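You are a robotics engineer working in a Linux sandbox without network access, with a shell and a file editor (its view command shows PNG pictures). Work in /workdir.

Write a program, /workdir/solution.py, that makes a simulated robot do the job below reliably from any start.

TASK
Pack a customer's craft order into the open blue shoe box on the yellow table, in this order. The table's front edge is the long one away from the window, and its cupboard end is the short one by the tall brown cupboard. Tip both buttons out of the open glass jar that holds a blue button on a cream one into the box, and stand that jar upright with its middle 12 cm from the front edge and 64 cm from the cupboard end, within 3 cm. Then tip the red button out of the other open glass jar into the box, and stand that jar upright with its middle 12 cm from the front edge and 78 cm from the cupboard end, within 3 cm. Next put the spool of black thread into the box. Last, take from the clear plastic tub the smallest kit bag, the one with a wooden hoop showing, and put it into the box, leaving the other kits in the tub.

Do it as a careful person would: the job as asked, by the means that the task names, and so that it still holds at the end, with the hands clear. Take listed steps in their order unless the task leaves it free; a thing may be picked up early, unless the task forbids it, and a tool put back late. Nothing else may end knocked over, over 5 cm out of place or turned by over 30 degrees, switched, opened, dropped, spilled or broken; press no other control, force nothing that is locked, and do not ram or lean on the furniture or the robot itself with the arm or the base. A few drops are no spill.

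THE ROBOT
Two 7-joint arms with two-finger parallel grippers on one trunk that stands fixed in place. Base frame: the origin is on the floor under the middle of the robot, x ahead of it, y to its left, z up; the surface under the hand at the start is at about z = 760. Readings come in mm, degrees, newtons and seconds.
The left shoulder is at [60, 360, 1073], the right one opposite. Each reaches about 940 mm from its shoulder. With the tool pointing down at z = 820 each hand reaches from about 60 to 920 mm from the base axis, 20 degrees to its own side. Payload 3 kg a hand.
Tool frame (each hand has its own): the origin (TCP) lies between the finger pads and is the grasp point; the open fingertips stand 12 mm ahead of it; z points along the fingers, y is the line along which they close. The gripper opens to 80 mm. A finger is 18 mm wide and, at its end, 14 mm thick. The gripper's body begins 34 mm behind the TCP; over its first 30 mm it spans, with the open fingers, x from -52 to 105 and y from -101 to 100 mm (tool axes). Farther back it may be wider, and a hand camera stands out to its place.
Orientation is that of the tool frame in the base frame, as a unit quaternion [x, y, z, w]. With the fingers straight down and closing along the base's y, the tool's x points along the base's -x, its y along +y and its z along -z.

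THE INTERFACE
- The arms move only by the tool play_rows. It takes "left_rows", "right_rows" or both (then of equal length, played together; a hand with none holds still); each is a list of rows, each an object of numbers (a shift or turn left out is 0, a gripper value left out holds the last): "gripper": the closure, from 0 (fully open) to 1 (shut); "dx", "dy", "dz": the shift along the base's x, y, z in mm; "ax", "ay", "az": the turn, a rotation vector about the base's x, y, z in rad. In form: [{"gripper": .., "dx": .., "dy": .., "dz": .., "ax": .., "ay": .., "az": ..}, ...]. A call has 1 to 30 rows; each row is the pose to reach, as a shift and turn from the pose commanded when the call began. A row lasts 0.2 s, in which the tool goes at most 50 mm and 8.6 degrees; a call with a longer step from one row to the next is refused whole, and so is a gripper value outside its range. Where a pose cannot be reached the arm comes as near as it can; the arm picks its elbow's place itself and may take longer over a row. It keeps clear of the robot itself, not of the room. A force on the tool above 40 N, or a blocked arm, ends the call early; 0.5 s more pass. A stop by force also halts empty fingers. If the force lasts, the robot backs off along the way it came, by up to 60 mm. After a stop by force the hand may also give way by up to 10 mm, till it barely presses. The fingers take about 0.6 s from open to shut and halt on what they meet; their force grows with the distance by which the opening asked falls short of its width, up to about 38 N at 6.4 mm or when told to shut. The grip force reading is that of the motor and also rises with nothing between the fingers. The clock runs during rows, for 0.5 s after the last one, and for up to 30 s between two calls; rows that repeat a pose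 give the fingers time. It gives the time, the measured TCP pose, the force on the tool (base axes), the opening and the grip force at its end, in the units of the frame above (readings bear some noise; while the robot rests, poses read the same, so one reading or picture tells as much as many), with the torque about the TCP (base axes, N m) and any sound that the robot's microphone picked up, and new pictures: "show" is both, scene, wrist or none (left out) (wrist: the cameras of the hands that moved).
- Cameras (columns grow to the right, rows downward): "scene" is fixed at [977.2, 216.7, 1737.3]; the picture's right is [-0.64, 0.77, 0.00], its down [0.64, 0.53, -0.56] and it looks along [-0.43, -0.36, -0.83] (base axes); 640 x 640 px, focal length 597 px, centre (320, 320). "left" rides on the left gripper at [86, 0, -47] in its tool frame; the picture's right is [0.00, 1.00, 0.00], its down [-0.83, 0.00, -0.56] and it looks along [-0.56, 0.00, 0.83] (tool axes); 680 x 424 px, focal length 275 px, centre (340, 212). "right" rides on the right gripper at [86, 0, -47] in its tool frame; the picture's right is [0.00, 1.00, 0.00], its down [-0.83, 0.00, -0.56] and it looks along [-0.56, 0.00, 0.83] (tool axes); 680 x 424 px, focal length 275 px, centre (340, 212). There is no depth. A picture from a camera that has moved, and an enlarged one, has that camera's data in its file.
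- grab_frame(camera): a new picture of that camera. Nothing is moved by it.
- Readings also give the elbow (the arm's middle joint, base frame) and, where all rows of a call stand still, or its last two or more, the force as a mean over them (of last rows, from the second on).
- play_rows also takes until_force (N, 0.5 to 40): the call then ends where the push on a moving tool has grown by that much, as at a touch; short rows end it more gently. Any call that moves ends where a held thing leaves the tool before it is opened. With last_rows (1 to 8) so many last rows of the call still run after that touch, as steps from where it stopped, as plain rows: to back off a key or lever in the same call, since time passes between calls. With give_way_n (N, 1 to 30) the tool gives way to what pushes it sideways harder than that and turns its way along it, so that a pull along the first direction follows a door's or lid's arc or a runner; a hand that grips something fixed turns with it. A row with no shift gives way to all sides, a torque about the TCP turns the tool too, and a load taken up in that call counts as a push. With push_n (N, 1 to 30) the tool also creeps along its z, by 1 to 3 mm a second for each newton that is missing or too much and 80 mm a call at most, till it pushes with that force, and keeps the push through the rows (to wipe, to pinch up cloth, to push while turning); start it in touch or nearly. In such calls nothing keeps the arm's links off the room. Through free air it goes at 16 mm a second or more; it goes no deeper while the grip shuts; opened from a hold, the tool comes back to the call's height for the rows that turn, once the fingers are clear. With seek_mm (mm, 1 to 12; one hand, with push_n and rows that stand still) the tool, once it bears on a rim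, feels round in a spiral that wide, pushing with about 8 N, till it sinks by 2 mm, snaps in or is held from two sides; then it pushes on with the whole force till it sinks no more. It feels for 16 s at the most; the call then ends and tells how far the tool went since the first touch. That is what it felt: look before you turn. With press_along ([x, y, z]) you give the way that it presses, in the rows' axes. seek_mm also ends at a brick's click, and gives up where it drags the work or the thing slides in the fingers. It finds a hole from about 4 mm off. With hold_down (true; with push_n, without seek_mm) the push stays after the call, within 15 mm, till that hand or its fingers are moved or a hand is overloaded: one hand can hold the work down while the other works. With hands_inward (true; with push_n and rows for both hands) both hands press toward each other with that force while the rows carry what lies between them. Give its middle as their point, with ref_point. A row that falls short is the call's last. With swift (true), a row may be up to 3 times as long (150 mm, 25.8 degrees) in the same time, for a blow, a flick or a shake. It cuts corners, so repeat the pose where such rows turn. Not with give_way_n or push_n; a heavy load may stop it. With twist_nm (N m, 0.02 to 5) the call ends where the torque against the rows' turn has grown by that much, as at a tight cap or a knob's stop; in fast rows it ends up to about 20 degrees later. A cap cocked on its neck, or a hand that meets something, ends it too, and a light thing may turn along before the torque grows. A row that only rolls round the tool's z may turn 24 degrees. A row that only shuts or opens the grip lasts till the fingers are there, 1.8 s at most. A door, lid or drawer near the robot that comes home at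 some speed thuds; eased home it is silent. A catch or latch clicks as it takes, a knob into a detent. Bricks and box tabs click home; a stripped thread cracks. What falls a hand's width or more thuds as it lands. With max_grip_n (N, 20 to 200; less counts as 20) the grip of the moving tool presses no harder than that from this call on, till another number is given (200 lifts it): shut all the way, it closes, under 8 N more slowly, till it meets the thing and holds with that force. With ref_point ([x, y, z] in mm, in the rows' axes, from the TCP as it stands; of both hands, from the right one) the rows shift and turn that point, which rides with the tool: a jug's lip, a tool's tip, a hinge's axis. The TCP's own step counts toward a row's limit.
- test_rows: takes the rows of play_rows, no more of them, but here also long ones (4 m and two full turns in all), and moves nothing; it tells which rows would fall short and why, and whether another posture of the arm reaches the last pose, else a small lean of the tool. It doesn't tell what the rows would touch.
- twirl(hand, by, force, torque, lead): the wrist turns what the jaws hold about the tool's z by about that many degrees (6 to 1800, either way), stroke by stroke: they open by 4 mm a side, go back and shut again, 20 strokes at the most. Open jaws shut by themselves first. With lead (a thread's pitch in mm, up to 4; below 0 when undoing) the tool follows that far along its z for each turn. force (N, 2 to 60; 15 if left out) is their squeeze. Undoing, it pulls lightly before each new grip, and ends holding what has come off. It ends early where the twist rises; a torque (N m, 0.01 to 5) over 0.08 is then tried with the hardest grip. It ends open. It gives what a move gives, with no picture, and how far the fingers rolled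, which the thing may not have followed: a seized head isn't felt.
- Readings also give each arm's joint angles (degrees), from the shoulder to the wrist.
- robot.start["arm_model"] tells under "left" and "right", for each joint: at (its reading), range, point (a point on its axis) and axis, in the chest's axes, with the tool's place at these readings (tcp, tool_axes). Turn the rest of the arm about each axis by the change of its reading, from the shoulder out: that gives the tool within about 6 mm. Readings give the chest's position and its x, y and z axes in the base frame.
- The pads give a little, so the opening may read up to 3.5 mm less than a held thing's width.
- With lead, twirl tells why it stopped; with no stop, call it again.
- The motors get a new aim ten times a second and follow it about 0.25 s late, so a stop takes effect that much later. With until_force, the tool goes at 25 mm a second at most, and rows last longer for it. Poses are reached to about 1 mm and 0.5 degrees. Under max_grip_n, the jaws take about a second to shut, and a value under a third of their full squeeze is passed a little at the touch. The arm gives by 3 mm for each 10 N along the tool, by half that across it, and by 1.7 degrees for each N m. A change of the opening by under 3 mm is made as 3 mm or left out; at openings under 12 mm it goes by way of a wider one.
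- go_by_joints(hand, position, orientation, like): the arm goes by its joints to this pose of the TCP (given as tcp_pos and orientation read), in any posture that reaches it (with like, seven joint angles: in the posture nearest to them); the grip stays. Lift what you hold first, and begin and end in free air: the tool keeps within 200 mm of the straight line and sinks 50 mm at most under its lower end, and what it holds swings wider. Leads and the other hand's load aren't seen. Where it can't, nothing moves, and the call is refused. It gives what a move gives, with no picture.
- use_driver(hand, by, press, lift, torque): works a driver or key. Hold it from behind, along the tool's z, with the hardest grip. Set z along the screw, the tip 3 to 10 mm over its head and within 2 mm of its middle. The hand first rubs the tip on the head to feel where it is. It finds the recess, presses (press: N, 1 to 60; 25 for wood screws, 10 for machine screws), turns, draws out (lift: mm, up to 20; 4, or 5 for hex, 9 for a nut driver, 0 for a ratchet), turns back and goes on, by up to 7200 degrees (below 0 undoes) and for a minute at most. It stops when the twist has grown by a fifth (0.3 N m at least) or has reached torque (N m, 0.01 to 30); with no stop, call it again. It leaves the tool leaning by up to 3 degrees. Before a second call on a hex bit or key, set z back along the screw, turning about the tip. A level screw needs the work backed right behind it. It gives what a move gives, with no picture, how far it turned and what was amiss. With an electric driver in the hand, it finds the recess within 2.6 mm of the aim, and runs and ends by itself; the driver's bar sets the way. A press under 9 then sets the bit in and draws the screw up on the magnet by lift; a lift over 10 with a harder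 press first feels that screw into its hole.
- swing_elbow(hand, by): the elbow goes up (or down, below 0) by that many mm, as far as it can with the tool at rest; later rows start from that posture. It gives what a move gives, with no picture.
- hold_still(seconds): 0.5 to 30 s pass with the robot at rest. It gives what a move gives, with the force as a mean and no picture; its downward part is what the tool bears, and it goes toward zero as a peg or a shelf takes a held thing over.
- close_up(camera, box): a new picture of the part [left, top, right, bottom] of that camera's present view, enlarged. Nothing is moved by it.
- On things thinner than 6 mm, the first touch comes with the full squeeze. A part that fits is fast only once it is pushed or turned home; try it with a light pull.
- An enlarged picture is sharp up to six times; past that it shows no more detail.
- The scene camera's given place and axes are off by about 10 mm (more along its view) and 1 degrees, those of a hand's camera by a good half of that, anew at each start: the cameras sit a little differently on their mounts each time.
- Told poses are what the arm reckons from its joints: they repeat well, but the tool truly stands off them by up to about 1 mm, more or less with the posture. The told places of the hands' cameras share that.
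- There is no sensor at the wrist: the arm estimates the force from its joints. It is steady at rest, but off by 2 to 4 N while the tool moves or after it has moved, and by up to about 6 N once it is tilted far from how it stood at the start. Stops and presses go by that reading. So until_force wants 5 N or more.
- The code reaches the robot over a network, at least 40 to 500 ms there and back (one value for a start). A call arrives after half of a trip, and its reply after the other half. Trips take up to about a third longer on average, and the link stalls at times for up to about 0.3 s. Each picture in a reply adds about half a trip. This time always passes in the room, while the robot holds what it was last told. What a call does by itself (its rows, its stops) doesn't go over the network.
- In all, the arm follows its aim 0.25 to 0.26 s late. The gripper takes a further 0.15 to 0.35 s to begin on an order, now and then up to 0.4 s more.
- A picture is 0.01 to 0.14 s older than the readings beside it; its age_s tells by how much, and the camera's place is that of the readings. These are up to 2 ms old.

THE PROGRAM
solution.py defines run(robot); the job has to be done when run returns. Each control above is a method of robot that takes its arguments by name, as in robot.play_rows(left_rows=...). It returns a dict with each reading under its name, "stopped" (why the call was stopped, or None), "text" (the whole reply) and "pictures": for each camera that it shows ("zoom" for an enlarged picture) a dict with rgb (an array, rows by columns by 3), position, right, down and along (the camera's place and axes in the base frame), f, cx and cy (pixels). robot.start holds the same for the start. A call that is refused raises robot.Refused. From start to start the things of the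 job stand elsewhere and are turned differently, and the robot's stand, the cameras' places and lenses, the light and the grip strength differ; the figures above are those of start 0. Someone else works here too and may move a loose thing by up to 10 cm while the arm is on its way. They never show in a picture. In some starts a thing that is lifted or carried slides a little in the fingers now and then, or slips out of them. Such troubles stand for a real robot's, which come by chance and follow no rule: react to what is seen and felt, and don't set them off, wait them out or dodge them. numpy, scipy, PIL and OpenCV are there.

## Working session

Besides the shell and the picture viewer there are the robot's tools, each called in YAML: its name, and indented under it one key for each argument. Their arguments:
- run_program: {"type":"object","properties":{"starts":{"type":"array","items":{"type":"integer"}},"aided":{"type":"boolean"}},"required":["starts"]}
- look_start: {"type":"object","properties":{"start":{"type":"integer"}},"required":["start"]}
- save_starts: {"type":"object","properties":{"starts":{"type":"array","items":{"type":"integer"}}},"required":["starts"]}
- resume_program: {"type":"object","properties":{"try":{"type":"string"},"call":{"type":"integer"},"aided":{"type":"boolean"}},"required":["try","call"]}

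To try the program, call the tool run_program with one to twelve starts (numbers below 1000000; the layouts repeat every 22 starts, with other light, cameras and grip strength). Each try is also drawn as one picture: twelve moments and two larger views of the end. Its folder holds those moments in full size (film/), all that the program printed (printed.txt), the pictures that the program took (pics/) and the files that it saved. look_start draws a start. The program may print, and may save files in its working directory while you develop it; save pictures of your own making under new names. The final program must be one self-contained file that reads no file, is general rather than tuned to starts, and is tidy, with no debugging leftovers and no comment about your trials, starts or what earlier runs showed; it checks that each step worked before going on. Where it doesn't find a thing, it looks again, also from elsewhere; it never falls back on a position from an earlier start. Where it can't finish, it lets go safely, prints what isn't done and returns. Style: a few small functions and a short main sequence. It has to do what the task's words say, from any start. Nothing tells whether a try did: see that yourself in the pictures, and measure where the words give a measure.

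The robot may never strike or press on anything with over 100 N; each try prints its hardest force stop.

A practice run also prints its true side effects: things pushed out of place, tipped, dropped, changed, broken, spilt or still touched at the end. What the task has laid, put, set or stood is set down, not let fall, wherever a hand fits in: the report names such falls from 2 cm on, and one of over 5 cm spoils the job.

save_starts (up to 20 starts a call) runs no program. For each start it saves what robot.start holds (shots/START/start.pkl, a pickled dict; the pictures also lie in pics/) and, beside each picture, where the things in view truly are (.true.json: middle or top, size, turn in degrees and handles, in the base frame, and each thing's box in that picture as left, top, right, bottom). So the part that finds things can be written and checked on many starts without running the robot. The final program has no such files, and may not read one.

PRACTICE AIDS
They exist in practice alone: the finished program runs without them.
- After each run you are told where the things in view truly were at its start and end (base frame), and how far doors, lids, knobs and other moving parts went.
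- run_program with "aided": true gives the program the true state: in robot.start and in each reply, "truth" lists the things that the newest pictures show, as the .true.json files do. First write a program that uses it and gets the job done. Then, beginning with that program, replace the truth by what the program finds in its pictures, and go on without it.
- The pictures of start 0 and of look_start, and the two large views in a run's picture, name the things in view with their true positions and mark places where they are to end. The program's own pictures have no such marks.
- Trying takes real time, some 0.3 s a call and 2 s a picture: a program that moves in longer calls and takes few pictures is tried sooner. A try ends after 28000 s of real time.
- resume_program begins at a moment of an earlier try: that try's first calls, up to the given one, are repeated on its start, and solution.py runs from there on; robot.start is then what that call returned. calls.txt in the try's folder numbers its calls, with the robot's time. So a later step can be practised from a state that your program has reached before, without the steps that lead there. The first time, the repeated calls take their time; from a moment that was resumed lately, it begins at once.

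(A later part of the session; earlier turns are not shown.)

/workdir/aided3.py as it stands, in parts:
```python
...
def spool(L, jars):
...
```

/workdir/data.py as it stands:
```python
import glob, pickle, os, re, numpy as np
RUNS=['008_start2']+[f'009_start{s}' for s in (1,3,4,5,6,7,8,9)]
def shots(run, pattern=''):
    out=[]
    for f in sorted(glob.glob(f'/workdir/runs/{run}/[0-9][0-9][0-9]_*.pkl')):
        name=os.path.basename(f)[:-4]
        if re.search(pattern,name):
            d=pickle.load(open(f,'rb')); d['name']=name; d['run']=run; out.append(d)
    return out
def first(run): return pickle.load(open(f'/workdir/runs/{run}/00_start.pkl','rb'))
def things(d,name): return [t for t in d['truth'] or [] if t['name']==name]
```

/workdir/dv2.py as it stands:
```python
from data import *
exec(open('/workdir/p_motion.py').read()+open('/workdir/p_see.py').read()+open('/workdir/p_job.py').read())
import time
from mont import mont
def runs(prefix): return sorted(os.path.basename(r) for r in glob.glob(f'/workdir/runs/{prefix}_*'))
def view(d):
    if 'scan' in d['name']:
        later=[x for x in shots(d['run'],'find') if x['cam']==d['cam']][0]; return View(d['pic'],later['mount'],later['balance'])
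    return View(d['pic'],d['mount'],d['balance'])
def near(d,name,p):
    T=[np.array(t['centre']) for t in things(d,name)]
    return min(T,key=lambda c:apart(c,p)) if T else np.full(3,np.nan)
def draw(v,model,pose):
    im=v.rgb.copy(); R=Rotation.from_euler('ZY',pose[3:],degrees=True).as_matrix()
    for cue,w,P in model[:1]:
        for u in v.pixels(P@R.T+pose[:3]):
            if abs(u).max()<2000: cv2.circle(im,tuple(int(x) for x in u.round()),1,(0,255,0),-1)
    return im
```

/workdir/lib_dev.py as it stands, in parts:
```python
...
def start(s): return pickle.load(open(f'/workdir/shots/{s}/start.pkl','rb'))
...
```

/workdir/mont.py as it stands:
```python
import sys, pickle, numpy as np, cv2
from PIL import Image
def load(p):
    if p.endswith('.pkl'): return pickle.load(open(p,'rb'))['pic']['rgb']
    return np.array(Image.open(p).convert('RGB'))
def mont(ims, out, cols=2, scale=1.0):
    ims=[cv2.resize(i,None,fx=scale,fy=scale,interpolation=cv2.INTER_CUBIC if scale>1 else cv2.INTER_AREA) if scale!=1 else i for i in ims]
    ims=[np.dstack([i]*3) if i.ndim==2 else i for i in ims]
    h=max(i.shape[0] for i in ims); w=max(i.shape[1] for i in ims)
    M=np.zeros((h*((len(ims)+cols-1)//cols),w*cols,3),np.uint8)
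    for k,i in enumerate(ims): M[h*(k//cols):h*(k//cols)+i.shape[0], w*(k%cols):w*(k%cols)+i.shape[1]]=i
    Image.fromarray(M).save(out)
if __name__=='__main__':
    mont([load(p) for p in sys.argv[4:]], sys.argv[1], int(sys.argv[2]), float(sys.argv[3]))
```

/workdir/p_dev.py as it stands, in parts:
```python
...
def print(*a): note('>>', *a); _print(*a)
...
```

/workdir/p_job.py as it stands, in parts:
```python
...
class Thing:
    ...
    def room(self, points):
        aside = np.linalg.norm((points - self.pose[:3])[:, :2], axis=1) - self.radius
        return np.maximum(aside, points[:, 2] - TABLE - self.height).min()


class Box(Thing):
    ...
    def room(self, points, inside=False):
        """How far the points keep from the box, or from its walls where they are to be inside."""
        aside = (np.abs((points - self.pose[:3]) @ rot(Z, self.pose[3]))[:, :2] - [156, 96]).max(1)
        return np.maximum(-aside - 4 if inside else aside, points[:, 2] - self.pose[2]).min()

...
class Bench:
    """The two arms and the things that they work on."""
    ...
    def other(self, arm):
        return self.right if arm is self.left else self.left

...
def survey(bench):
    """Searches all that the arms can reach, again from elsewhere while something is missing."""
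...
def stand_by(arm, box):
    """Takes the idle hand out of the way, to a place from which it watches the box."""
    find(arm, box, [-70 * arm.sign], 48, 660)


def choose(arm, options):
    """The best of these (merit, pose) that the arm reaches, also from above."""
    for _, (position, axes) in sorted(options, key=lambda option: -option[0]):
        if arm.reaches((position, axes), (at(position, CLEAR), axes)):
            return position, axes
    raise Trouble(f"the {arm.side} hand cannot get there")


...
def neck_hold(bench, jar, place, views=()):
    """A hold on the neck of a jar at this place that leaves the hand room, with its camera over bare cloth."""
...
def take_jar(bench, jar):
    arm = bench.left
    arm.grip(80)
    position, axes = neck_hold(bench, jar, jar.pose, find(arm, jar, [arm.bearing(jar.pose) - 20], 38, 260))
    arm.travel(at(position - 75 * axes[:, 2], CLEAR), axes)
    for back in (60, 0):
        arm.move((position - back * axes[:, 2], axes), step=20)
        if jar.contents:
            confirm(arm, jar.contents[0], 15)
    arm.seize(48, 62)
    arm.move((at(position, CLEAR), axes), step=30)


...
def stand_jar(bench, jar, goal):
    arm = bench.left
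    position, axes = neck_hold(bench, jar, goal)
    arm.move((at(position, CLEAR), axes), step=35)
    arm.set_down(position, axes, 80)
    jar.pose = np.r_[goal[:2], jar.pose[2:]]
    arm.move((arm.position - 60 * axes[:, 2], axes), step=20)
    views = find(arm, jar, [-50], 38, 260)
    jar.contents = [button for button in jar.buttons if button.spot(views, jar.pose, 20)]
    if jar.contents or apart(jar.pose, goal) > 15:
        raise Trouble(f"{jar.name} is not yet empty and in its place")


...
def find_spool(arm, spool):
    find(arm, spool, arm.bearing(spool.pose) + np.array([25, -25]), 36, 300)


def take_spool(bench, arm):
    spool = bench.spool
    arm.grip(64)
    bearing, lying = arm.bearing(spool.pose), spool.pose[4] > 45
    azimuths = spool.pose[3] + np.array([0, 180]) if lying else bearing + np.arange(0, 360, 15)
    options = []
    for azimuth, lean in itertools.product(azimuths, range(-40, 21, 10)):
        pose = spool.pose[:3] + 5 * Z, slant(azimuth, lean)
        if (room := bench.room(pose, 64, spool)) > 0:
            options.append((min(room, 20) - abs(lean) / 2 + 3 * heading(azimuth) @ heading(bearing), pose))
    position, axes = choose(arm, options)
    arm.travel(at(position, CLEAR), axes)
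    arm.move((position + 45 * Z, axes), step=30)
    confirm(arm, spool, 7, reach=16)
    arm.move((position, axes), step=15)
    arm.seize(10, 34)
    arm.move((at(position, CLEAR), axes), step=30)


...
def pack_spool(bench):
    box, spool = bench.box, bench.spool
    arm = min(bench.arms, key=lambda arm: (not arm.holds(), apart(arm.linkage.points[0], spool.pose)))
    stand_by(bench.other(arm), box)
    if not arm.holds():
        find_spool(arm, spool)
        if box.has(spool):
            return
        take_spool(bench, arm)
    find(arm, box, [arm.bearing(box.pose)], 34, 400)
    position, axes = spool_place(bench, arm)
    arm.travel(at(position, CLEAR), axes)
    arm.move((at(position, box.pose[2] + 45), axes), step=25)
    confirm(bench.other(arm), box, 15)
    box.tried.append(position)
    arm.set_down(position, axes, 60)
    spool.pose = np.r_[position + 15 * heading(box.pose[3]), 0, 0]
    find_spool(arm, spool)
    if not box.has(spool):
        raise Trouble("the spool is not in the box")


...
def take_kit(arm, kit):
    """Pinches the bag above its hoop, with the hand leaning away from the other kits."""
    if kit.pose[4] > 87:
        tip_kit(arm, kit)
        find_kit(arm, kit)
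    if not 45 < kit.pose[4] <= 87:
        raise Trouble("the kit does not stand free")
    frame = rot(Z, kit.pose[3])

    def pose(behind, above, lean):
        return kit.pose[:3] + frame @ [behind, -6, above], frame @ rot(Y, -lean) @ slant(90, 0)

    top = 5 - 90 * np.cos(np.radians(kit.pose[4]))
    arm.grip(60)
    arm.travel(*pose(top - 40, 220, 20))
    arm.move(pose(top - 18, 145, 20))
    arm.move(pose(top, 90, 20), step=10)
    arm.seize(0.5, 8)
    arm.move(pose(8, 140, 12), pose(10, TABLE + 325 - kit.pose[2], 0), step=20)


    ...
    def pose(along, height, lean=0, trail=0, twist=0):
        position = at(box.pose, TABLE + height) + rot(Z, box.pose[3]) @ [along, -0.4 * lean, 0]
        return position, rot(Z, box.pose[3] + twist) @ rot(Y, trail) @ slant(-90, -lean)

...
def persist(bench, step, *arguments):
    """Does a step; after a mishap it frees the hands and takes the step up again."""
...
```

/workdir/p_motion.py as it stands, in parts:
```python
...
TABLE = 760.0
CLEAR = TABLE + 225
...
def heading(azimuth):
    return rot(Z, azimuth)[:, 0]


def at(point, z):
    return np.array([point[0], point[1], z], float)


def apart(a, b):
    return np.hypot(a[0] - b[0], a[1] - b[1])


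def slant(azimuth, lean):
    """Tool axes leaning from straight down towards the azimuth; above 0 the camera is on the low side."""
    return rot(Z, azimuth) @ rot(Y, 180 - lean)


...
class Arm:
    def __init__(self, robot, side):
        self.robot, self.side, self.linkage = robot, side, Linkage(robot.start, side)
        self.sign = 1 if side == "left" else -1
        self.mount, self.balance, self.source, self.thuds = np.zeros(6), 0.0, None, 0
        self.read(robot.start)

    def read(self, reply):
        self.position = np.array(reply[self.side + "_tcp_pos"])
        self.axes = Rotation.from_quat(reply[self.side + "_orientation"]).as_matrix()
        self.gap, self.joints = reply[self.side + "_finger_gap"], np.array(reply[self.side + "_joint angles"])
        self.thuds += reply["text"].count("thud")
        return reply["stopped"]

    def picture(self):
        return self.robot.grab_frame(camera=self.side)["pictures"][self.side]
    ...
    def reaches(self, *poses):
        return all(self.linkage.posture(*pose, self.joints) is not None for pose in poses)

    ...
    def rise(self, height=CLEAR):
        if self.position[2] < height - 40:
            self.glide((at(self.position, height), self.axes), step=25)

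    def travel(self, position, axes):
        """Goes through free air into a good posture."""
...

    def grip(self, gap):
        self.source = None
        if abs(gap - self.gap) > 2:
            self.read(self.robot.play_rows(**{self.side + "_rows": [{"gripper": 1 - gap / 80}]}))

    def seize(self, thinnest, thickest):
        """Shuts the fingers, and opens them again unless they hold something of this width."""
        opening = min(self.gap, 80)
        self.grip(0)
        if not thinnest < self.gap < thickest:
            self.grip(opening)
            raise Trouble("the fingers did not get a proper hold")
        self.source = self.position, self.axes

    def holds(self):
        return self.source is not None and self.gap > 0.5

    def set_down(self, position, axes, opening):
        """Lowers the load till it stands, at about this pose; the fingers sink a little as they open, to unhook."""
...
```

run_program:
  starts: [26,22,29,27,38,35]
  aided: true

```text
start 26: the program ran to its end; ended at 124 s after 62 calls; force stops 0; side effects: none; picture: runs/032_start26/film.png
truly, at the start (base frame, mm): tall jam jar middle [650.0, 220.0, 804.0], turned -90.0 degrees; shoe box middle [525.0, -42.0, 818.0], turned 92.0 degrees; coat button middle [650.0, 220.0, 771.0], turned -90.0 degrees; yellow table top [550.0, 420.0, 760.0], turned -90.0 degrees; tall jam jar middle [690.0, 350.0, 804.0], turned -90.0 degrees; coat button middle [690.0, 350.0, 766.0], turned -90.0 degrees; thread spool middle [696.0, 72.0, 781.0], turned -128.0 degrees; stock shoe box top [525.0, -42.0, 764.0], turned 92.0 degrees; dream catcher kit middle [759.0, -314.0, 860.0], turned -90.0 degrees
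truly, at the end (base frame, mm): tall jam jar middle [650.0, 220.0, 804.0], turned -90.0 degrees; shoe box middle [525.0, -42.0, 818.0], turned 92.0 degrees; coat button middle [650.0, 220.0, 771.0], turned -90.0 degrees; coat button middle [650.0, 220.0, 766.0], turned -90.0 degrees; yellow table top [550.0, 420.0, 760.0], turned -90.0 degrees; tall jam jar middle [690.0, 350.0, 804.0], turned -90.0 degrees; coat button middle [690.0, 350.0, 766.0], turned -90.0 degrees; thread spool middle [553.0, 33.0, 785.0], turned 29.0 degrees; stock shoe box top [525.0, -42.0, 764.0], turned 92.0 degrees; dream catcher kit middle [759.0, -314.0, 860.0], turned -90.0 degrees; navy fabric pack middle [763.0, -68.0, 773.0], turned -85.0 degrees; pink sewing kit middle [877.0, 154.0, 764.0], turned -90.0 degrees
truly, parts that move: left stock cupboard door turns from 0 (shut) to 92 (open) degrees: 0 at the start, 0 to 0 on the way, 0 at the end
LYING

start 22: the program ran to its end; ended at 113 s after 62 calls; force stops 0; side effects: none; picture: runs/032_start22/film.png
truly, at the start (base frame, mm): tall jam jar middle [650.0, 120.0, 804.0], turned -90.0 degrees; shoe box middle [542.0, -140.0, 818.0], turned 83.0 degrees; coat button middle [650.0, 120.0, 771.0], turned -90.0 degrees; yellow table top [550.0, 320.0, 760.0], turned -90.0 degrees; tall jam jar middle [690.0, 250.0, 804.0], turned -90.0 degrees; coat button middle [690.0, 250.0, 766.0], turned -90.0 degrees; thread spool middle [771.0, 38.0, 781.0], turned -11.0 degrees; stock shoe box top [542.0, -140.0, 764.0], turned 83.0 degrees; dream catcher kit middle [759.0, -414.0, 860.0], turned -90.0 degrees; colouring kit middle [813.0, -384.0, 891.0], turned -91.0 degrees
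truly, at the end (base frame, mm): tall jam jar middle [650.0, 120.0, 804.0], turned -90.0 degrees; shoe box middle [542.0, -140.0, 818.0], turned 83.0 degrees; coat button middle [650.0, 120.0, 771.0], turned -90.0 degrees; coat button middle [650.0, 120.0, 766.0], turned -90.0 degrees; yellow table top [550.0, 320.0, 760.0], turned -90.0 degrees; tall jam jar middle [690.0, 250.0, 804.0], turned -90.0 degrees; coat button middle [690.0, 250.0, 766.0], turned -90.0 degrees; thread spool middle [577.0, -88.0, 785.0], turned -73.0 degrees; stock shoe box top [542.0, -140.0, 764.0], turned 83.0 degrees; dream catcher kit middle [759.0, -414.0, 860.0], turned -90.0 degrees; navy fabric pack middle [763.0, -168.0, 773.0], turned -85.0 degrees; pink sewing kit middle [877.0, 54.0, 764.0], turned -90.0 degrees; olive fabric pack middle [915.0, -84.0, 766.0], turned -68.0 degrees
truly, parts that move: button tin lid turns from 0 (shut) to 110 (open) degrees: -0 at the start, -0 to -0 on the way, -0 at the end
LYING

start 29: the program ran to its end; ended at 134 s after 72 calls; force stops 0; side effects: none; picture: runs/032_start29/film.png
truly, at the start (base frame, mm): tall jam jar middle [600.0, 220.0, 804.0], turned -90.0 degrees; shoe box middle [490.0, -38.0, 818.0], turned 92.0 degrees; coat button middle [600.0, 220.0, 771.0], turned -90.0 degrees; yellow table top [500.0, 420.0, 760.0], turned -90.0 degrees; tall jam jar middle [640.0, 350.0, 804.0], turned -90.0 degrees; coat button middle [640.0, 350.0, 766.0], turned -90.0 degrees; thread spool middle [687.0, 171.0, 781.0], turned 102.0 degrees; stock shoe box top [490.0, -38.0, 764.0], turned 92.0 degrees; dream catcher kit middle [709.0, -314.0, 860.0], turned -90.0 degrees; colouring kit middle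 [763.0, -284.0, 891.0], turned -91.0 degrees
truly, at the end (base frame, mm): tall jam jar middle [600.0, 220.0, 804.0], turned -90.0 degrees; shoe box middle [490.0, -38.0, 818.0], turned 92.0 degrees; coat button middle [600.0, 220.0, 771.0], turned -90.0 degrees; coat button middle [600.0, 220.0, 766.0], turned -90.0 degrees; yellow table top [500.0, 420.0, 760.0], turned -90.0 degrees; tall jam jar middle [640.0, 350.0, 804.0], turned -90.0 degrees; coat button middle [640.0, 350.0, 766.0], turned -90.0 degrees; thread spool middle [532.0, 14.0, 778.0], turned 79.0 degrees; stock shoe box top [490.0, -38.0, 764.0], turned 92.0 degrees; dream catcher kit middle [709.0, -314.0, 860.0], turned -90.0 degrees; navy fabric pack middle [713.0, -68.0, 773.0], turned -85.0 degrees; pink sewing kit middle [827.0, 154.0, 764.0], turned -90.0 degrees
truly, parts that move: left stock cupboard door turns from 0 (shut) to 92 (open) degrees: 0 at the start, 0 to 0 on the way, 0 at the end; button tin lid turns from 0 (shut) to 110 (open) degrees: -0 at the start, -0 to -0 on the way, -0 at the end
LYING
Mishap: the spool is not where it was

start 27: the program ran to its end; ended at 140 s after 78 calls; force stops 0; side effects: none; picture: runs/032_start27/film.png
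truly, at the start (base frame, mm): tall jam jar middle [650.0, 120.0, 804.0], turned -90.0 degrees; shoe box middle [512.0, -284.0, 818.0], turned 91.0 degrees; coat button middle [650.0, 120.0, 771.0], turned -90.0 degrees; yellow table top [550.0, 320.0, 760.0], turned -90.0 degrees; tall jam jar middle [690.0, 250.0, 804.0], turned -90.0 degrees; coat button middle [690.0, 250.0, 766.0], turned -90.0 degrees; thread spool middle [728.0, -45.0, 781.0], turned -46.0 degrees; stock shoe box top [512.0, -284.0, 764.0], turned 91.0 degrees; dream catcher kit middle [759.0, -414.0, 860.0], turned -90.0 degrees
truly, at the end (base frame, mm): tall jam jar middle [650.0, 120.0, 804.0], turned -90.0 degrees; shoe box middle [512.0, -284.0, 818.0], turned 91.0 degrees; coat button middle [650.0, 120.0, 771.0], turned -90.0 degrees; coat button middle [650.0, 120.0, 766.0], turned -90.0 degrees; yellow table top [550.0, 320.0, 760.0], turned -90.0 degrees; tall jam jar middle [690.0, 250.0, 804.0], turned -90.0 degrees; coat button middle [690.0, 250.0, 766.0], turned -90.0 degrees; thread spool middle [540.0, -227.0, 785.0], turned -61.0 degrees; stock shoe box top [512.0, -284.0, 764.0], turned 91.0 degrees; dream catcher kit middle [759.0, -414.0, 860.0], turned -90.0 degrees; navy fabric pack middle [759.0, -167.0, 766.0]; scratch art kit middle [783.0, -418.0, 867.0], turned -91.0 degrees; colouring kit middle [813.0, -384.0, 891.0], turned -91.0 degrees; clear plastic tub middle [783.0, -417.0, 809.0], turned -90.0 degrees
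LYING

start 38: the program ran to its end; ended at 164 s after 78 calls; force stops 0; side effects: none; picture: runs/032_start38/film.png
truly, at the start (base frame, mm): tall jam jar middle [650.0, 170.0, 804.0], turned -90.0 degrees; shoe box middle [530.0, -130.0, 818.0], turned -90.0 degrees; coat button middle [650.0, 170.0, 771.0], turned -90.0 degrees; yellow table top [550.0, 370.0, 760.0], turned -90.0 degrees; tall jam jar middle [690.0, 300.0, 804.0], turned -90.0 degrees; coat button middle [690.0, 300.0, 766.0], turned -90.0 degrees; thread spool middle [703.0, 10.0, 781.0], turned 47.0 degrees; stock shoe box top [530.0, -130.0, 764.0], turned -90.0 degrees; dream catcher kit middle [759.0, -364.0, 860.0], turned -90.0 degrees; colouring kit middle [813.0, -334.0, 891.0], turned -91.0 degrees
truly, at the end (base frame, mm): tall jam jar middle [650.0, 170.0, 804.0], turned -90.0 degrees; shoe box middle [530.0, -130.0, 818.0], turned -90.0 degrees; coat button middle [650.0, 170.0, 771.0], turned -90.0 degrees; coat button middle [650.0, 170.0, 766.0], turned -90.0 degrees; yellow table top [550.0, 370.0, 760.0], turned -90.0 degrees; tall jam jar middle [690.0, 300.0, 804.0], turned -90.0 degrees; coat button middle [690.0, 300.0, 766.0], turned -90.0 degrees; thread spool middle [559.0, -77.0, 785.0], turned -171.0 degrees; stock shoe box top [530.0, -130.0, 764.0], turned -90.0 degrees; dream catcher kit middle [759.0, -364.0, 860.0], turned -90.0 degrees; navy fabric pack middle [763.0, -118.0, 773.0], turned -85.0 degrees; pink sewing kit middle [877.0, 104.0, 764.0], turned -90.0 degrees
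LYING

start 35: the program ran to its end; ended at 117 s after 62 calls; force stops 0; side effects: none; picture: runs/032_start35/film.png
truly, at the start (base frame, mm): tall jam jar middle [650.0, 170.0, 804.0], turned -90.0 degrees; shoe box middle [530.0, -130.0, 818.0], turned -90.0 degrees; coat button middle [650.0, 170.0, 771.0], turned -90.0 degrees; coat button middle [650.0, 170.0, 766.0], turned -90.0 degrees; yellow table top [550.0, 370.0, 760.0], turned -90.0 degrees; tall jam jar middle [690.0, 300.0, 804.0], turned -90.0 degrees; coat button middle [690.0, 300.0, 766.0], turned -90.0 degrees; thread spool middle [773.0, 79.0, 781.0], turned -102.0 degrees; stock shoe box top [530.0, -130.0, 764.0], turned -90.0 degrees; dream catcher kit middle [759.0, -364.0, 860.0], turned -90.0 degrees; colouring kit middle [813.0, -334.0, 891.0], turned -91.0 degrees; scratch art kit middle [783.0, -368.0, 867.0], turned -91.0 degrees; handwritten price card middle [959.0, -403.0, 1021.0], turned -90.0 degrees; lolly stick kit middle [829.0, -370.0, 871.0], turned -89.0 degrees
truly, at the end (base frame, mm): tall jam jar middle [650.0, 170.0, 804.0], turned -90.0 degrees; shoe box middle [530.0, -130.0, 818.0], turned -90.0 degrees; coat button middle [650.0, 170.0, 771.0], turned -90.0 degrees; coat button middle [650.0, 170.0, 766.0], turned -90.0 degrees; yellow table top [550.0, 370.0, 760.0], turned -90.0 degrees; tall jam jar middle [690.0, 300.0, 804.0], turned -90.0 degrees; coat button middle [690.0, 300.0, 766.0], turned -90.0 degrees; thread spool middle [560.0, -77.0, 785.0], turned -82.0 degrees; stock shoe box top [530.0, -130.0, 764.0], turned -90.0 degrees; dream catcher kit middle [759.0, -364.0, 860.0], turned -90.0 degrees; navy fabric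 pack middle [763.0, -118.0, 773.0], turned -85.0 degrees; pink sewing kit middle [877.0, 104.0, 764.0], turned -90.0 degrees
truly, parts that move: button tin lid turns from 0 (shut) to 110 (open) degrees: -0 at the start, -0 to -0 on the way, -0 at the end
LYING
```

```bash
cd /workdir && for s in 29 27 38; do echo == $s; sed -n '/LYING/,$p' runs/032_start$s/log.txt | grep 'SPOT the spool\|spool\[\|>>\|seize\|set_down' | sed 's/ q=\[[^]]*\]//' | cut -c1-120; done; for s in 26 22 35; do sed -n '/LYING/,$p' runs/032_start$s/log.txt | grep -o 'spool\[[^ ]*' | head -1; done
```

```text
== 29
>> LYING
#38 stand_by-find look right spool[701,192,781]
    SPOT the spool [699,193,781,0,0] s=1.11 err=[-2,1]
    SPOT the spool [696,196,774,165,90] s=0.82 err=[-5,4]
#46 take_spool-confirm look left spool[679,238,781]
    SPOT the spool [713,182,781,0,0] s=0.00 err=[34,-56]
>> Mishap: the spool is not where it was
    SPOT the spool [676,239,781,0,0] s=1.07 err=[-3,1]
    SPOT the spool [674,237,774,9,90] s=0.63 err=[-5,-1]
    SPOT the spool [676,238,781,0,0] s=0.94 err=[-3,0]
#58 take_spool-seize play l t=113.8 p=[676,240,786] Fz=-0.7 gap=16.3/26.4 
#61 pack_spool-find look left spool[392,52,1158]t30
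#64 pack_spool-confirm look right spool[483,13,914]t21
#65 pack_spool-set_down play l t=124.1 p=[487,11,825] Fz=-0.3 gap=16.3/25.9 
#66 pack_spool-set_down play l t=125.5 p=[488,10,804] Fz=-0.2 gap=0.0/18.6 stopped in row 5 (left hand): the held thing 
#67 pack_spool-set_down play l t=126.8 p=[488,10,802] Fz=-0.5 gap=60.2/0.1 
#70 find_spool-find look left spool[532,14,778]t90
    SPOT the spool [534,18,781,0,0] s=0.54 err=[2,4]
    SPOT the spool [534,12,774,165,90] s=0.98 err=[2,-2]
== 27
>> LYING
#54 stand_by-find look left spool[738,-69,781]
    SPOT the spool [738,-69,781,0,0] s=1.05 err=[0,0]
    SPOT the spool [720,-69,774,7,90] s=0.68 err=[-18,0]
    SPOT the spool [736,-67,781,0,0] s=1.09 err=[-2,2]
#64 take_spool-seize play r t=118.8 p=[738,-69,786] Fz=1.6 gap=16.0/31.9 
#67 pack_spool-find look right spool[377,-308,1156]
#70 pack_spool-confirm look left spool[539,-235,917]t14
#71 pack_spool-set_down play r t=129.7 p=[540,-236,825] Fz=-0.3 gap=16.0/31.6 
#72 pack_spool-set_down play r t=132.2 p=[540,-236,792] Fz=-0.6 gap=16.0/31.7 stopped in row 9 (right hand): the force o
#73 pack_spool-set_down play r t=133.4 p=[540,-236,789] Fz=-0.6 gap=59.8/0.0 
#76 find_spool-find look right spool[540,-227,785]
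    SPOT the spool [542,-226,781,0,0] s=0.86 err=[2,1]
    SPOT the spool [527,-231,774,17,90] s=0.60 err=[-12,4]
== 38
>> LYING
#54 stand_by-find look right spool[716,-11,781]
    SPOT the spool [716,-10,781,0,0] s=1.11 err=[0,1]
    SPOT the spool [703,-5,774,160,90] s=0.73 err=[-13,6]
    SPOT the spool [718,-12,781,0,0] s=1.18 err=[2,-1]
#64 take_spool-seize play l t=140.2 p=[716,-10,785] Fz=0.1 gap=16.0/36.6 
#67 pack_spool-find look left spool[434,-32,1156]
#70 pack_spool-confirm look right spool[559,-83,917]t14
#71 pack_spool-set_down play l t=152.6 p=[558,-83,825] Fz=1.5 gap=16.0/35.9 
#72 pack_spool-set_down play l t=155.2 p=[559,-84,791] Fz=1.4 gap=16.0/35.9 stopped in row 9 (left hand): the force on t
#73 pack_spool-set_down play l t=156.6 p=[559,-83,789] Fz=1.1 gap=60.1/0.0 
#76 find_spool-find look left spool[559,-77,785]
    SPOT the spool [560,-78,781,0,0] s=0.88 err=[1,-1]
    SPOT the spool [548,-69,774,140,90] s=0.58 err=[-11,8]
spool[705,48,781]
spool[768,13,781]
spool[771,53,781]
```

```bash
cd /workdir && cat > e13.py <<'EOF'
def run(robot):
    bench = Bench(robot); survey(bench); spool = bench.spool
    try:
        arm = min(bench.arms, key=lambda arm: apart(arm.linkage.points[0], spool.pose))
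        stand_by(bench.other(arm), bench.box)
        for _ in range(3):
            try:
                find_spool(arm, spool); take_spool(bench, arm); break
            except Trouble as e: print(e); arm.rise()
        p, A = arm.source; l0 = -np.degrees(np.arcsin(A[2, 0])); rng = np.random.default_rng(int(abs(robot.start['left_tcp_pos'][0] * 10)))
        p = p + [0, 15, 0]
        opts = [(rng.random(), (p, slant(az, l0 + d))) for az in range(0, 360, 20) for d in (-50, 50) if -62 < l0 + d < 45 and bench.room((p, slant(az, l0 + d)), 70, spool) > 5]
        p, G = choose(arm, opts)
        arm.travel(at(p, CLEAR), G); arm.set_down(p, G, 70); arm.rise(); robot.hold_still(seconds=3)
        print('LYING')
        persist(bench, pack_spool)
    except Trouble as e: print('FAILED', e)
EOF
cat p_motion.py p_see.py p_job.py e13.py p_dev.py > solution.py
```

```text
(no output)
```

run_program:
  starts: [26,22,29,27,38]
  aided: true

```text
start 26: the program ran to its end; ended at 67 s after 29 calls; force stops 0; side effects: spool is still touched; picture: runs/033_start26/film.png
truly, at the start (base frame, mm): tall jam jar middle [650.0, 220.0, 804.0], turned -90.0 degrees; shoe box middle [525.0, -42.0, 818.0], turned 92.0 degrees; coat button middle [650.0, 220.0, 771.0], turned -90.0 degrees; yellow table top [550.0, 420.0, 760.0], turned -90.0 degrees; tall jam jar middle [690.0, 350.0, 804.0], turned -90.0 degrees; coat button middle [690.0, 350.0, 766.0], turned -90.0 degrees; thread spool middle [696.0, 72.0, 781.0], turned -128.0 degrees; stock shoe box top [525.0, -42.0, 764.0], turned 92.0 degrees; dream catcher kit middle [759.0, -314.0, 860.0], turned -90.0 degrees
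truly, at the end (base frame, mm): tall jam jar middle [650.0, 220.0, 804.0], turned -90.0 degrees; shoe box middle [525.0, -42.0, 818.0], turned 92.0 degrees; coat button middle [650.0, 220.0, 771.0], turned -90.0 degrees; coat button middle [650.0, 220.0, 766.0], turned -90.0 degrees; yellow table top [550.0, 420.0, 760.0], turned -90.0 degrees; tall jam jar middle [690.0, 350.0, 804.0], turned -90.0 degrees; coat button middle [690.0, 350.0, 766.0], turned -90.0 degrees; thread spool middle [696.0, 71.0, 981.0], turned -129.0 degrees; stock shoe box top [525.0, -42.0, 764.0], turned 92.0 degrees; dream catcher kit middle [759.0, -314.0, 860.0], turned -90.0 degrees; navy fabric pack middle [763.0, -68.0, 773.0], turned -85.0 degrees; pink sewing kit middle [877.0, 154.0, 764.0], turned -90.0 degrees; olive fabric pack middle [915.0, 16.0, 766.0], turned -68.0 degrees; red fabric pack middle [875.0, -135.0, 766.0], turned -72.0 degrees; colouring kit middle [813.0, -284.0, 891.0], turned -91.0 degrees; scratch art kit middle [784.0, -318.0, 867.0], turned -91.0 degrees
truly, parts that move: left stock cupboard door turns from 0 (shut) to 92 (open) degrees: 0 at the start, 0 to 0 on the way, 0 at the end
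FAILED the left hand cannot get there

start 22: the program ran to its end; ended at 63 s after 29 calls; force stops 0; side effects: spool is still touched; picture: runs/033_start22/film.png
truly, at the start (base frame, mm): tall jam jar middle [650.0, 120.0, 804.0], turned -90.0 degrees; shoe box middle [542.0, -140.0, 818.0], turned 83.0 degrees; coat button middle [650.0, 120.0, 771.0], turned -90.0 degrees; yellow table top [550.0, 320.0, 760.0], turned -90.0 degrees; tall jam jar middle [690.0, 250.0, 804.0], turned -90.0 degrees; coat button middle [690.0, 250.0, 766.0], turned -90.0 degrees; thread spool middle [771.0, 38.0, 781.0], turned -11.0 degrees; stock shoe box top [542.0, -140.0, 764.0], turned 83.0 degrees; dream catcher kit middle [759.0, -414.0, 860.0], turned -90.0 degrees; colouring kit middle [813.0, -384.0, 891.0], turned -91.0 degrees
truly, at the end (base frame, mm): tall jam jar middle [650.0, 120.0, 804.0], turned -90.0 degrees; shoe box middle [542.0, -140.0, 818.0], turned 83.0 degrees; coat button middle [650.0, 120.0, 771.0], turned -90.0 degrees; yellow table top [550.0, 320.0, 760.0], turned -90.0 degrees; tall jam jar middle [690.0, 250.0, 804.0], turned -90.0 degrees; coat button middle [690.0, 250.0, 766.0], turned -90.0 degrees; thread spool middle [771.0, 38.0, 981.0], turned -11.0 degrees; stock shoe box top [542.0, -140.0, 764.0], turned 83.0 degrees; dream catcher kit middle [759.0, -414.0, 860.0], turned -90.0 degrees; pink sewing kit middle [877.0, 54.0, 764.0], turned -90.0 degrees; yarn scrap middle [825.0, -53.0, 761.0], turned -90.0 degrees; olive fabric pack middle [915.0, -84.0, 766.0], turned -68.0 degrees; navy fabric pack middle [763.0, -168.0, 773.0], turned -85.0 degrees; red fabric pack middle [875.0, -235.0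, 766.0], turned -72.0 degrees; button tin lid middle [1082.0, 155.0, 788.0], turned to -0.0 degrees (shut 0.0, open 110.0); bead mug middle [870.0, 360.0, 807.0], turned -90.0 degrees
truly, parts that move: button tin lid turns from 0 (shut) to 110 (open) degrees: -0 at the start, -0 to -0 on the way, -0 at the end
FAILED the left hand cannot get there

start 29: the program ran to its end; ended at 124 s after 61 calls; force stops 0; side effects: none; picture: runs/033_start29/film.png
truly, at the start (base frame, mm): tall jam jar middle [600.0, 220.0, 804.0], turned -90.0 degrees; shoe box middle [490.0, -38.0, 818.0], turned 92.0 degrees; coat button middle [600.0, 220.0, 771.0], turned -90.0 degrees; yellow table top [500.0, 420.0, 760.0], turned -90.0 degrees; tall jam jar middle [640.0, 350.0, 804.0], turned -90.0 degrees; coat button middle [640.0, 350.0, 766.0], turned -90.0 degrees; thread spool middle [687.0, 171.0, 781.0], turned 102.0 degrees; stock shoe box top [490.0, -38.0, 764.0], turned 92.0 degrees; dream catcher kit middle [709.0, -314.0, 860.0], turned -90.0 degrees; colouring kit middle [763.0, -284.0, 891.0], turned -91.0 degrees
truly, at the end (base frame, mm): tall jam jar middle [600.0, 220.0, 804.0], turned -90.0 degrees; shoe box middle [492.0, -49.0, 818.0], turned 92.0 degrees; coat button middle [600.0, 220.0, 771.0], turned -90.0 degrees; coat button middle [600.0, 220.0, 766.0], turned -90.0 degrees; yellow table top [500.0, 420.0, 760.0], turned -90.0 degrees; tall jam jar middle [640.0, 350.0, 804.0], turned -90.0 degrees; coat button middle [640.0, 350.0, 766.0], turned -90.0 degrees; thread spool middle [513.0, 9.0, 778.0], turned 95.0 degrees; stock shoe box top [492.0, -49.0, 764.0], turned 92.0 degrees; dream catcher kit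 middle [709.0, -314.0, 860.0], turned -90.0 degrees; navy fabric pack middle [713.0, -68.0, 773.0], turned -85.0 degrees; pink sewing kit middle [827.0, 154.0, 764.0], turned -90.0 degrees
truly, parts that move: left stock cupboard door turns from 0 (shut) to 92 (open) degrees: 0 at the start, 0 to 0 on the way, 0 at the end; button tin lid turns from 0 (shut) to 110 (open) degrees: -0 at the start, -0 to -0 on the way, -0 at the end
LYING

start 27: the program ran to its end; ended at 91 s after 47 calls; force stops 0; side effects: none; picture: runs/033_start27/film.png
truly, at the start (base frame, mm): tall jam jar middle [650.0, 120.0, 804.0], turned -90.0 degrees; shoe box middle [512.0, -284.0, 818.0], turned 91.0 degrees; coat button middle [650.0, 120.0, 771.0], turned -90.0 degrees; yellow table top [550.0, 320.0, 760.0], turned -90.0 degrees; tall jam jar middle [690.0, 250.0, 804.0], turned -90.0 degrees; coat button middle [690.0, 250.0, 766.0], turned -90.0 degrees; thread spool middle [728.0, -45.0, 781.0], turned -46.0 degrees; stock shoe box top [512.0, -284.0, 764.0], turned 91.0 degrees; dream catcher kit middle [759.0, -414.0, 860.0], turned -90.0 degrees
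truly, at the end (base frame, mm): tall jam jar middle [650.0, 120.0, 804.0], turned -90.0 degrees; shoe box middle [512.0, -284.0, 818.0], turned 91.0 degrees; coat button middle [650.0, 120.0, 771.0], turned -90.0 degrees; coat button middle [650.0, 120.0, 766.0], turned -90.0 degrees; yellow table top [550.0, 320.0, 760.0], turned -90.0 degrees; tall jam jar middle [690.0, 250.0, 804.0], turned -90.0 degrees; coat button middle [690.0, 250.0, 766.0], turned -90.0 degrees; thread spool middle [746.0, -57.0, 774.0], turned -141.0 degrees; stock shoe box top [512.0, -284.0, 764.0], turned 91.0 degrees; dream catcher kit middle [759.0, -414.0, 860.0], turned -90.0 degrees; navy fabric pack middle [763.0, -168.0, 773.0], turned -85.0 degrees; pink sewing kit middle [877.0, 54.0, 764.0], turned -90.0 degrees; olive fabric pack middle [915.0, -84.0, 766.0], turned -68.0 degrees; red fabric pack middle [875.0, -235.0, 766.0], turned -72.0 degrees; small feather pompom middle [1022.0, -210.0, 782.0], turned -90.0 degrees; colouring kit middle [813.0, -384.0, 891.0], turned -91.0 degrees
FAILED stopped in row 7 (right hand): the held thing left the tool; the commanded pose is now the measured one

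start 38: the program ran to its end; ended at 101 s after 45 calls; force stops 0; side effects: spool is still touched; picture: runs/033_start38/film.png
truly, at the start (base frame, mm): tall jam jar middle [650.0, 170.0, 804.0], turned -90.0 degrees; shoe box middle [530.0, -130.0, 818.0], turned -90.0 degrees; coat button middle [650.0, 170.0, 771.0], turned -90.0 degrees; yellow table top [550.0, 370.0, 760.0], turned -90.0 degrees; tall jam jar middle [690.0, 300.0, 804.0], turned -90.0 degrees; coat button middle [690.0, 300.0, 766.0], turned -90.0 degrees; thread spool middle [703.0, 10.0, 781.0], turned 47.0 degrees; stock shoe box top [530.0, -130.0, 764.0], turned -90.0 degrees; dream catcher kit middle [759.0, -364.0, 860.0], turned -90.0 degrees; colouring kit middle [813.0, -334.0, 891.0], turned -91.0 degrees
truly, at the end (base frame, mm): tall jam jar middle [650.0, 170.0, 804.0], turned -90.0 degrees; shoe box middle [530.0, -130.0, 818.0], turned -90.0 degrees; coat button middle [650.0, 170.0, 771.0], turned -90.0 degrees; coat button middle [650.0, 170.0, 766.0], turned -90.0 degrees; yellow table top [550.0, 370.0, 760.0], turned -90.0 degrees; tall jam jar middle [690.0, 300.0, 804.0], turned -90.0 degrees; coat button middle [690.0, 300.0, 766.0], turned -90.0 degrees; thread spool middle [704.0, 12.0, 981.0], turned 47.0 degrees; stock shoe box top [530.0, -130.0, 764.0], turned -90.0 degrees; dream catcher kit middle [759.0, -364.0, 860.0], turned -90.0 degrees; navy fabric pack middle [763.0, -118.0, 773.0], turned -85.0 degrees; pink sewing kit middle [877.0, 104.0, 764.0], turned -90.0 degrees; olive fabric pack middle [915.0, -34.0, 766.0], turned -68.0 degrees; red fabric pack middle [875.0, -185.0, 766.0], turned -72.0 degrees; colouring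 kit middle [813.0, -334.0, 891.0], turned -91.0 degrees; scratch art kit middle [783.0, -368.0, 867.0], turned -91.0 degrees
FAILED the left hand cannot get there
```

```bash
cd /workdir && for s in 27 29; do echo == $s; sed -n '/take_spool-seize/,$p' runs/033_start$s/log.txt | grep -v 'find go_b\|SPOT the box' | sed 's/ q=\[[^]]*\]//' | cut -c1-150 | tail -32; done
```

```text
== 27
#44 take_spool-seize play r t=83.6 p=[727,-45,786] Fz=2.3 gap=16.0/32.2 
#45 run-take_spool play r t=85.5 p=[728,-45,985] Fz=1.1 gap=16.0/32.1 
#46 run-run go_b r t=89.2 p=[728,-30,985] Fz=-4.1 gap=16.0/32.0 
#47 run-set_down play r t=91.4 p=[727,-30,821] Fz=-4.9 gap=0.0/22.0 stopped in row 7 (right hand): the held thing left the tool; the commanded pose is
>> FAILED stopped in row 7 (right hand): the held thing left the tool; the commanded pose is now the measured one
== 29
#30 run-run go_b l t=70.4 p=[686,187,985] Fz=-2.2 gap=16.3/25.9 
#31 run-set_down play l t=72.4 p=[686,188,820] Fz=-0.3 gap=16.3/26.4 
#32 run-set_down play l t=75.0 p=[686,189,785] Fz=0.5 gap=16.3/25.8 stopped in row 10 (left hand): the force on the tool changed by as much as was ask
#33 run-set_down play l t=76.4 p=[686,189,782] Fz=-0.3 gap=69.8/0.1 
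#34 run-rise play l t=78.8 p=[685,189,984] Fz=-1.4 gap=69.8/0.0 
#35 run-run hold l t=82.3 p=[685,189,985] Fz=-1.0 gap=69.8/0.0 
>> LYING
#37 stand_by-find look right spool[692,182,774]t90
#39 find_spool-find look left
#41 find_spool-find look left
    SPOT the spool [689,180,781,0,0] s=0.66 err=[-3,-2]
    SPOT the spool [690,183,774,138,90] s=1.05 err=[-2,1]
#42 pack_spool-take_spool play l t=91.0 p=[620,230,980] Fz=-1.4 gap=63.8/0.1 
#43 pack_spool-take_spool go_b l t=95.6 p=[690,183,986] Fz=0.7 gap=63.8/0.1 
#44 pack_spool-take_spool play l t=97.3 p=[691,183,824] Fz=0.0 gap=63.8/0.1 
#45 take_spool-confirm look left
    SPOT the spool [692,183,774,145,90] s=1.13 err=[0,1]
#46 pack_spool-take_spool play l t=99.0 p=[690,184,778] Fz=-0.8 gap=63.8/0.1 
#47 take_spool-seize play l t=100.6 p=[690,184,778] Fz=-0.5 gap=15.8/26.4 
#48 pack_spool-take_spool play l t=102.6 p=[690,183,986] Fz=-0.3 gap=15.8/25.9 
#50 pack_spool-find look left spool[386,57,1156]t80
#51 pack_spool go_b l t=110.4 p=[516,13,985] Fz=0.5 gap=15.8/25.9 
#52 pack_spool play l t=111.5 p=[516,14,921] Fz=-0.6 gap=15.8/25.9 
#53 pack_spool-confirm look right spool[513,15,918]t80
#54 pack_spool-set_down play l t=113.5 p=[517,13,817] Fz=-0.7 gap=15.8/26.4 
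#55 pack_spool-set_down play l t=115.9 p=[517,14,785] Fz=0.2 gap=15.8/26.2 stopped in row 9 (left hand): the force on the tool changed by as much as w
#56 pack_spool-set_down play l t=117.4 p=[517,13,785] Fz=6.6 gap=59.0/0.1 
#57 find-rise play l t=119.6 p=[516,13,982] Fz=0.6 gap=60.0/0.0 
#59 find_spool-find look left box[492,-49,818] spool[513,9,778]t90
#61 find_spool-find look left
    SPOT the spool [520,12,781,0,0] s=0.56 err=[7,3]
    SPOT the spool [516,10,774,180,90] s=1.00 err=[3,1]
```

```bash
cd /workdir && python - <<'EOF'
s=open('p_motion.py').read()
s=s.replace("self.mount, self.balance, self.source, self.thuds = np.zeros(6), 0.0, None, 0","self.mount, self.balance, self.thuds = np.zeros(6), 0.0, 0\n        self.load = self.source = None")
s=s.replace('''        self.thuds += reply["text"].count("thud")
''','''        self.thuds += reply["text"].count("thud")
        if self.load:
            self.load.pose = np.r_[self.position[:2], self.load.pose[2:]]
''')
s=s.replace('''    def grip(self, gap):
        self.source = None''','''    def grip(self, gap):
        self.load = None''')
s=s.replace("def seize(self, thinnest, thickest):","def seize(self, thing, thinnest, thickest):")
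s=s.replace("self.source = self.position, self.axes","self.load, self.source = thing, (self.position, self.axes)")
s=s.replace("return self.source is not None and self.gap > 0.5","return self.load is not None and self.gap > 0.5")
open('p_motion.py','w').write(s)
s=open('p_job.py').read()
s=s.replace("arm.seize(48, 62)","arm.seize(jar, 48, 62)").replace("arm.seize(10, 34)","arm.seize(spool, 10, 34)").replace("arm.seize(0.5, 8)","arm.seize(kit, 0.5, 8)")
s=s.replace("    jar.pose = np.r_[goal[:2], jar.pose[2:]]\n","")
s=s.replace("    spool.pose = np.r_[position + 15 * heading(box.pose[3]), 0, 0]\n","")
open('p_job.py','w').write(s)
EOF
cat > t11.py <<'EOF'
from dv2 import *
from multiprocessing import Pool
class R:
    def __init__(s,st): s.start=st
def one(r):
    st=first(r); b=Bench(R(st)); T=st['truth']; rng=np.random.default_rng(len(r)+int(r.split('start')[1]))
    g=lambda n:sorted([t for t in T if t['name']==n],key=lambda t:t['centre'][1])
    bx=g('shoe box')[0]; b.box.pose=np.r_[bx['centre'][:2],876,bx['yaw']%180,0]
    J=[np.r_[t['centre'][:2],832,0,0] for t in g('tall jam jar')]; S=np.r_[g('thread spool')[0]['centre'],0,0]
    top=np.array(g('yellow table')[0]['top']); G=[np.r_[top[:2]-[44,y],832,0,0] for y in (222,82)]
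    out=[]
    for k in range(18):
        which=k%3; b.spool.pose=S.copy(); b.jars[0].pose=(G[0] if which else J[0]).copy(); b.jars[1].pose=(G[1] if which==2 else J[1]).copy()
        th=[*b.jars,b.spool][which]; base=th.pose.copy()
        while True:
            th.pose=base+np.r_[rng.uniform(40,100)*heading(rng.uniform(0,360)),0,0]
            if all(o.room(at(th.pose,TABLE)[None])>th.radius+8 for o in (b.box,b.spool,*b.jars) if o is not th): break
        try:
            if which<2: p,A=neck_hold(b,th,th.pose)
            else:
                arm=min(b.arms,key=lambda a:apart(a.linkage.points[0],th.pose)); res=[]
                class Stop(Exception): pass
                def trav(*a): res.append(a); raise Stop
                arm.travel=trav; arm.grip=lambda g:None
                try: take_spool(b,arm)
                except Stop: pass
            out.append((which,1))
        except Trouble as e:
            out.append((which,0)); print(r,which,(th.pose-base)[:2].round(),th.pose[:2].round(),[round(o.room(at(th.pose,TABLE)[None])-th.radius) for o in (b.box,b.spool,*b.jars) if o is not th],flush=True)
    return out
if __name__=='__main__':
    A=np.concatenate(Pool(2).map(one,runs('030')+['015_start2','015_start6','015_start8','015_start9','028_start5','028_start18']))
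    print([(A[A[:,0]==w,1].mean().round(2),(A[:,0]==w).sum()) for w in range(3)])
EOF
OMP_NUM_THREADS=1 timeout 570 python t11.py
```

```text
multiprocessing.pool.RemoteTraceback: 
"""
Traceback (most recent call last):
  File "/workdir/t11.py", line 10, in one
    top=np.array(g('yellow table')[0]['top']); G=[np.r_[top[:2]-[44,y],832,0,0] for y in (222,82)]
                 ~^^^^^^^^^^^^^^^^
  File "/workdir/t11.py", line 7, in <lambda>
    g=lambda n:sorted([t for t in T if t['name']==n],key=lambda t:t['centre'][1])
               ~~~~~~^^^^^^^^^^^^^^^^^^^^^^^^^^^^^^^^^^^^^^^^^^^^^^^^^^^^^^^^^^^^
  File "/workdir/t11.py", line 7, in <lambda>
    g=lambda n:sorted([t for t in T if t['name']==n],key=lambda t:t['centre'][1])
                                                                  ~^^^^^^^^^^
KeyError: 'centre'
"""

The above exception was the direct cause of the following exception:

Traceback (most recent call last):
  File "/workdir/t11.py", line 32, in <module>
    A=np.concatenate(Pool(2).map(one,runs('030')+['015_start2','015_start6','015_start8','015_start9','028_start5','028_start18']))
                     ~~~~~~~~~~~^^^^^^^^^^^^^^^^^^^^^^^^^^^^^^^^^^^^^^^^^^^^^^^^^^^^^^^^^^^^^^^^^^^^^^^^^^^^^^^^^^^^^^^^^^^^^^^^^^
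KeyError: 'centre'
```

```bash
cd /workdir && sed -i "s/key=lambda t:t\['centre'\]\[1\]/key=lambda t:t.get('centre',[0,0])[1]/" t11.py && OMP_NUM_THREADS=1 timeout 570 python t11.py
```

```text
030_start17 2 [-50.  -6.] [649.  45.] [9, 162, 279]
030_start17 2 [-43. -32.] [656.  19.] [16, 187, 306]
030_start17 2 [-48.   8.] [651.  59.] [11, 154, 268]
028_start18 2 [-27. -42.] [714.   9.] [24, 199, 318]
[(np.float64(1.0), np.int64(84)), (np.float64(1.0), np.int64(84)), (np.float64(0.95), np.int64(84))]
```

```bash
cd /workdir && cat > t12.py <<'EOF'
from dv2 import *
class R:
    def __init__(s,st): s.start=st
for r,xy in (('030_start17',(649,45)),('030_start17',(656,19)),('030_start17',(660,-30)),('030_start17',(664,10)),('028_start18',(714,9)),('028_start18',(720,-20))):
    st=first(r); b=Bench(R(st)); T=st['truth']
    bx=[t for t in T if t['name']=='shoe box'][0]; b.box.pose=np.r_[bx['centre'][:2],876,bx['yaw']%180,0]
    for j in b.jars: j.pose=np.array([500,400,832,0,0.])
    b.spool.pose=np.r_[xy,781,0,0]; print(r,xy,'gap',round(b.box.room(at(b.spool.pose,TABLE)[None])-14))
    for arm in b.arms:
        out=[]
        for az,lean in itertools.product(range(0,360,15),range(-60,31,10)):
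            pose=b.spool.pose[:3]+5*Z,slant(az,lean); room=b.room(pose,64,b.spool)
            if room>0 and arm.reaches(pose): out.append((az,lean,round(room),int(arm.reaches((at(pose[0],CLEAR),pose[1])))))
        print('  ',arm.side,out[:10])
EOF
OMP_NUM_THREADS=1 timeout 570 python t12.py
```

```text
030_start17 (649, 45) gap 9
   left []
   right []
030_start17 (656, 19) gap 16
   left [(180, 30, 3, 1)]
   right []
030_start17 (660, -30) gap 20
   left [(195, 30, 3, 0)]
   right [(165, 30, 3, 1), (180, 30, 7, 1), (195, 30, 3, 0)]
030_start17 (664, 10) gap 24
   left [(30, -40, 2, 1), (180, 20, 1, 1), (180, 30, 11, 0), (195, 30, 7, 1)]
   right [(165, 30, 7, 1), (180, 20, 1, 1)]
028_start18 (714, 9) gap 24
   left []
   right []
028_start18 (720, -20) gap 30
   left []
   right [(165, 20, 4, 0)]
```

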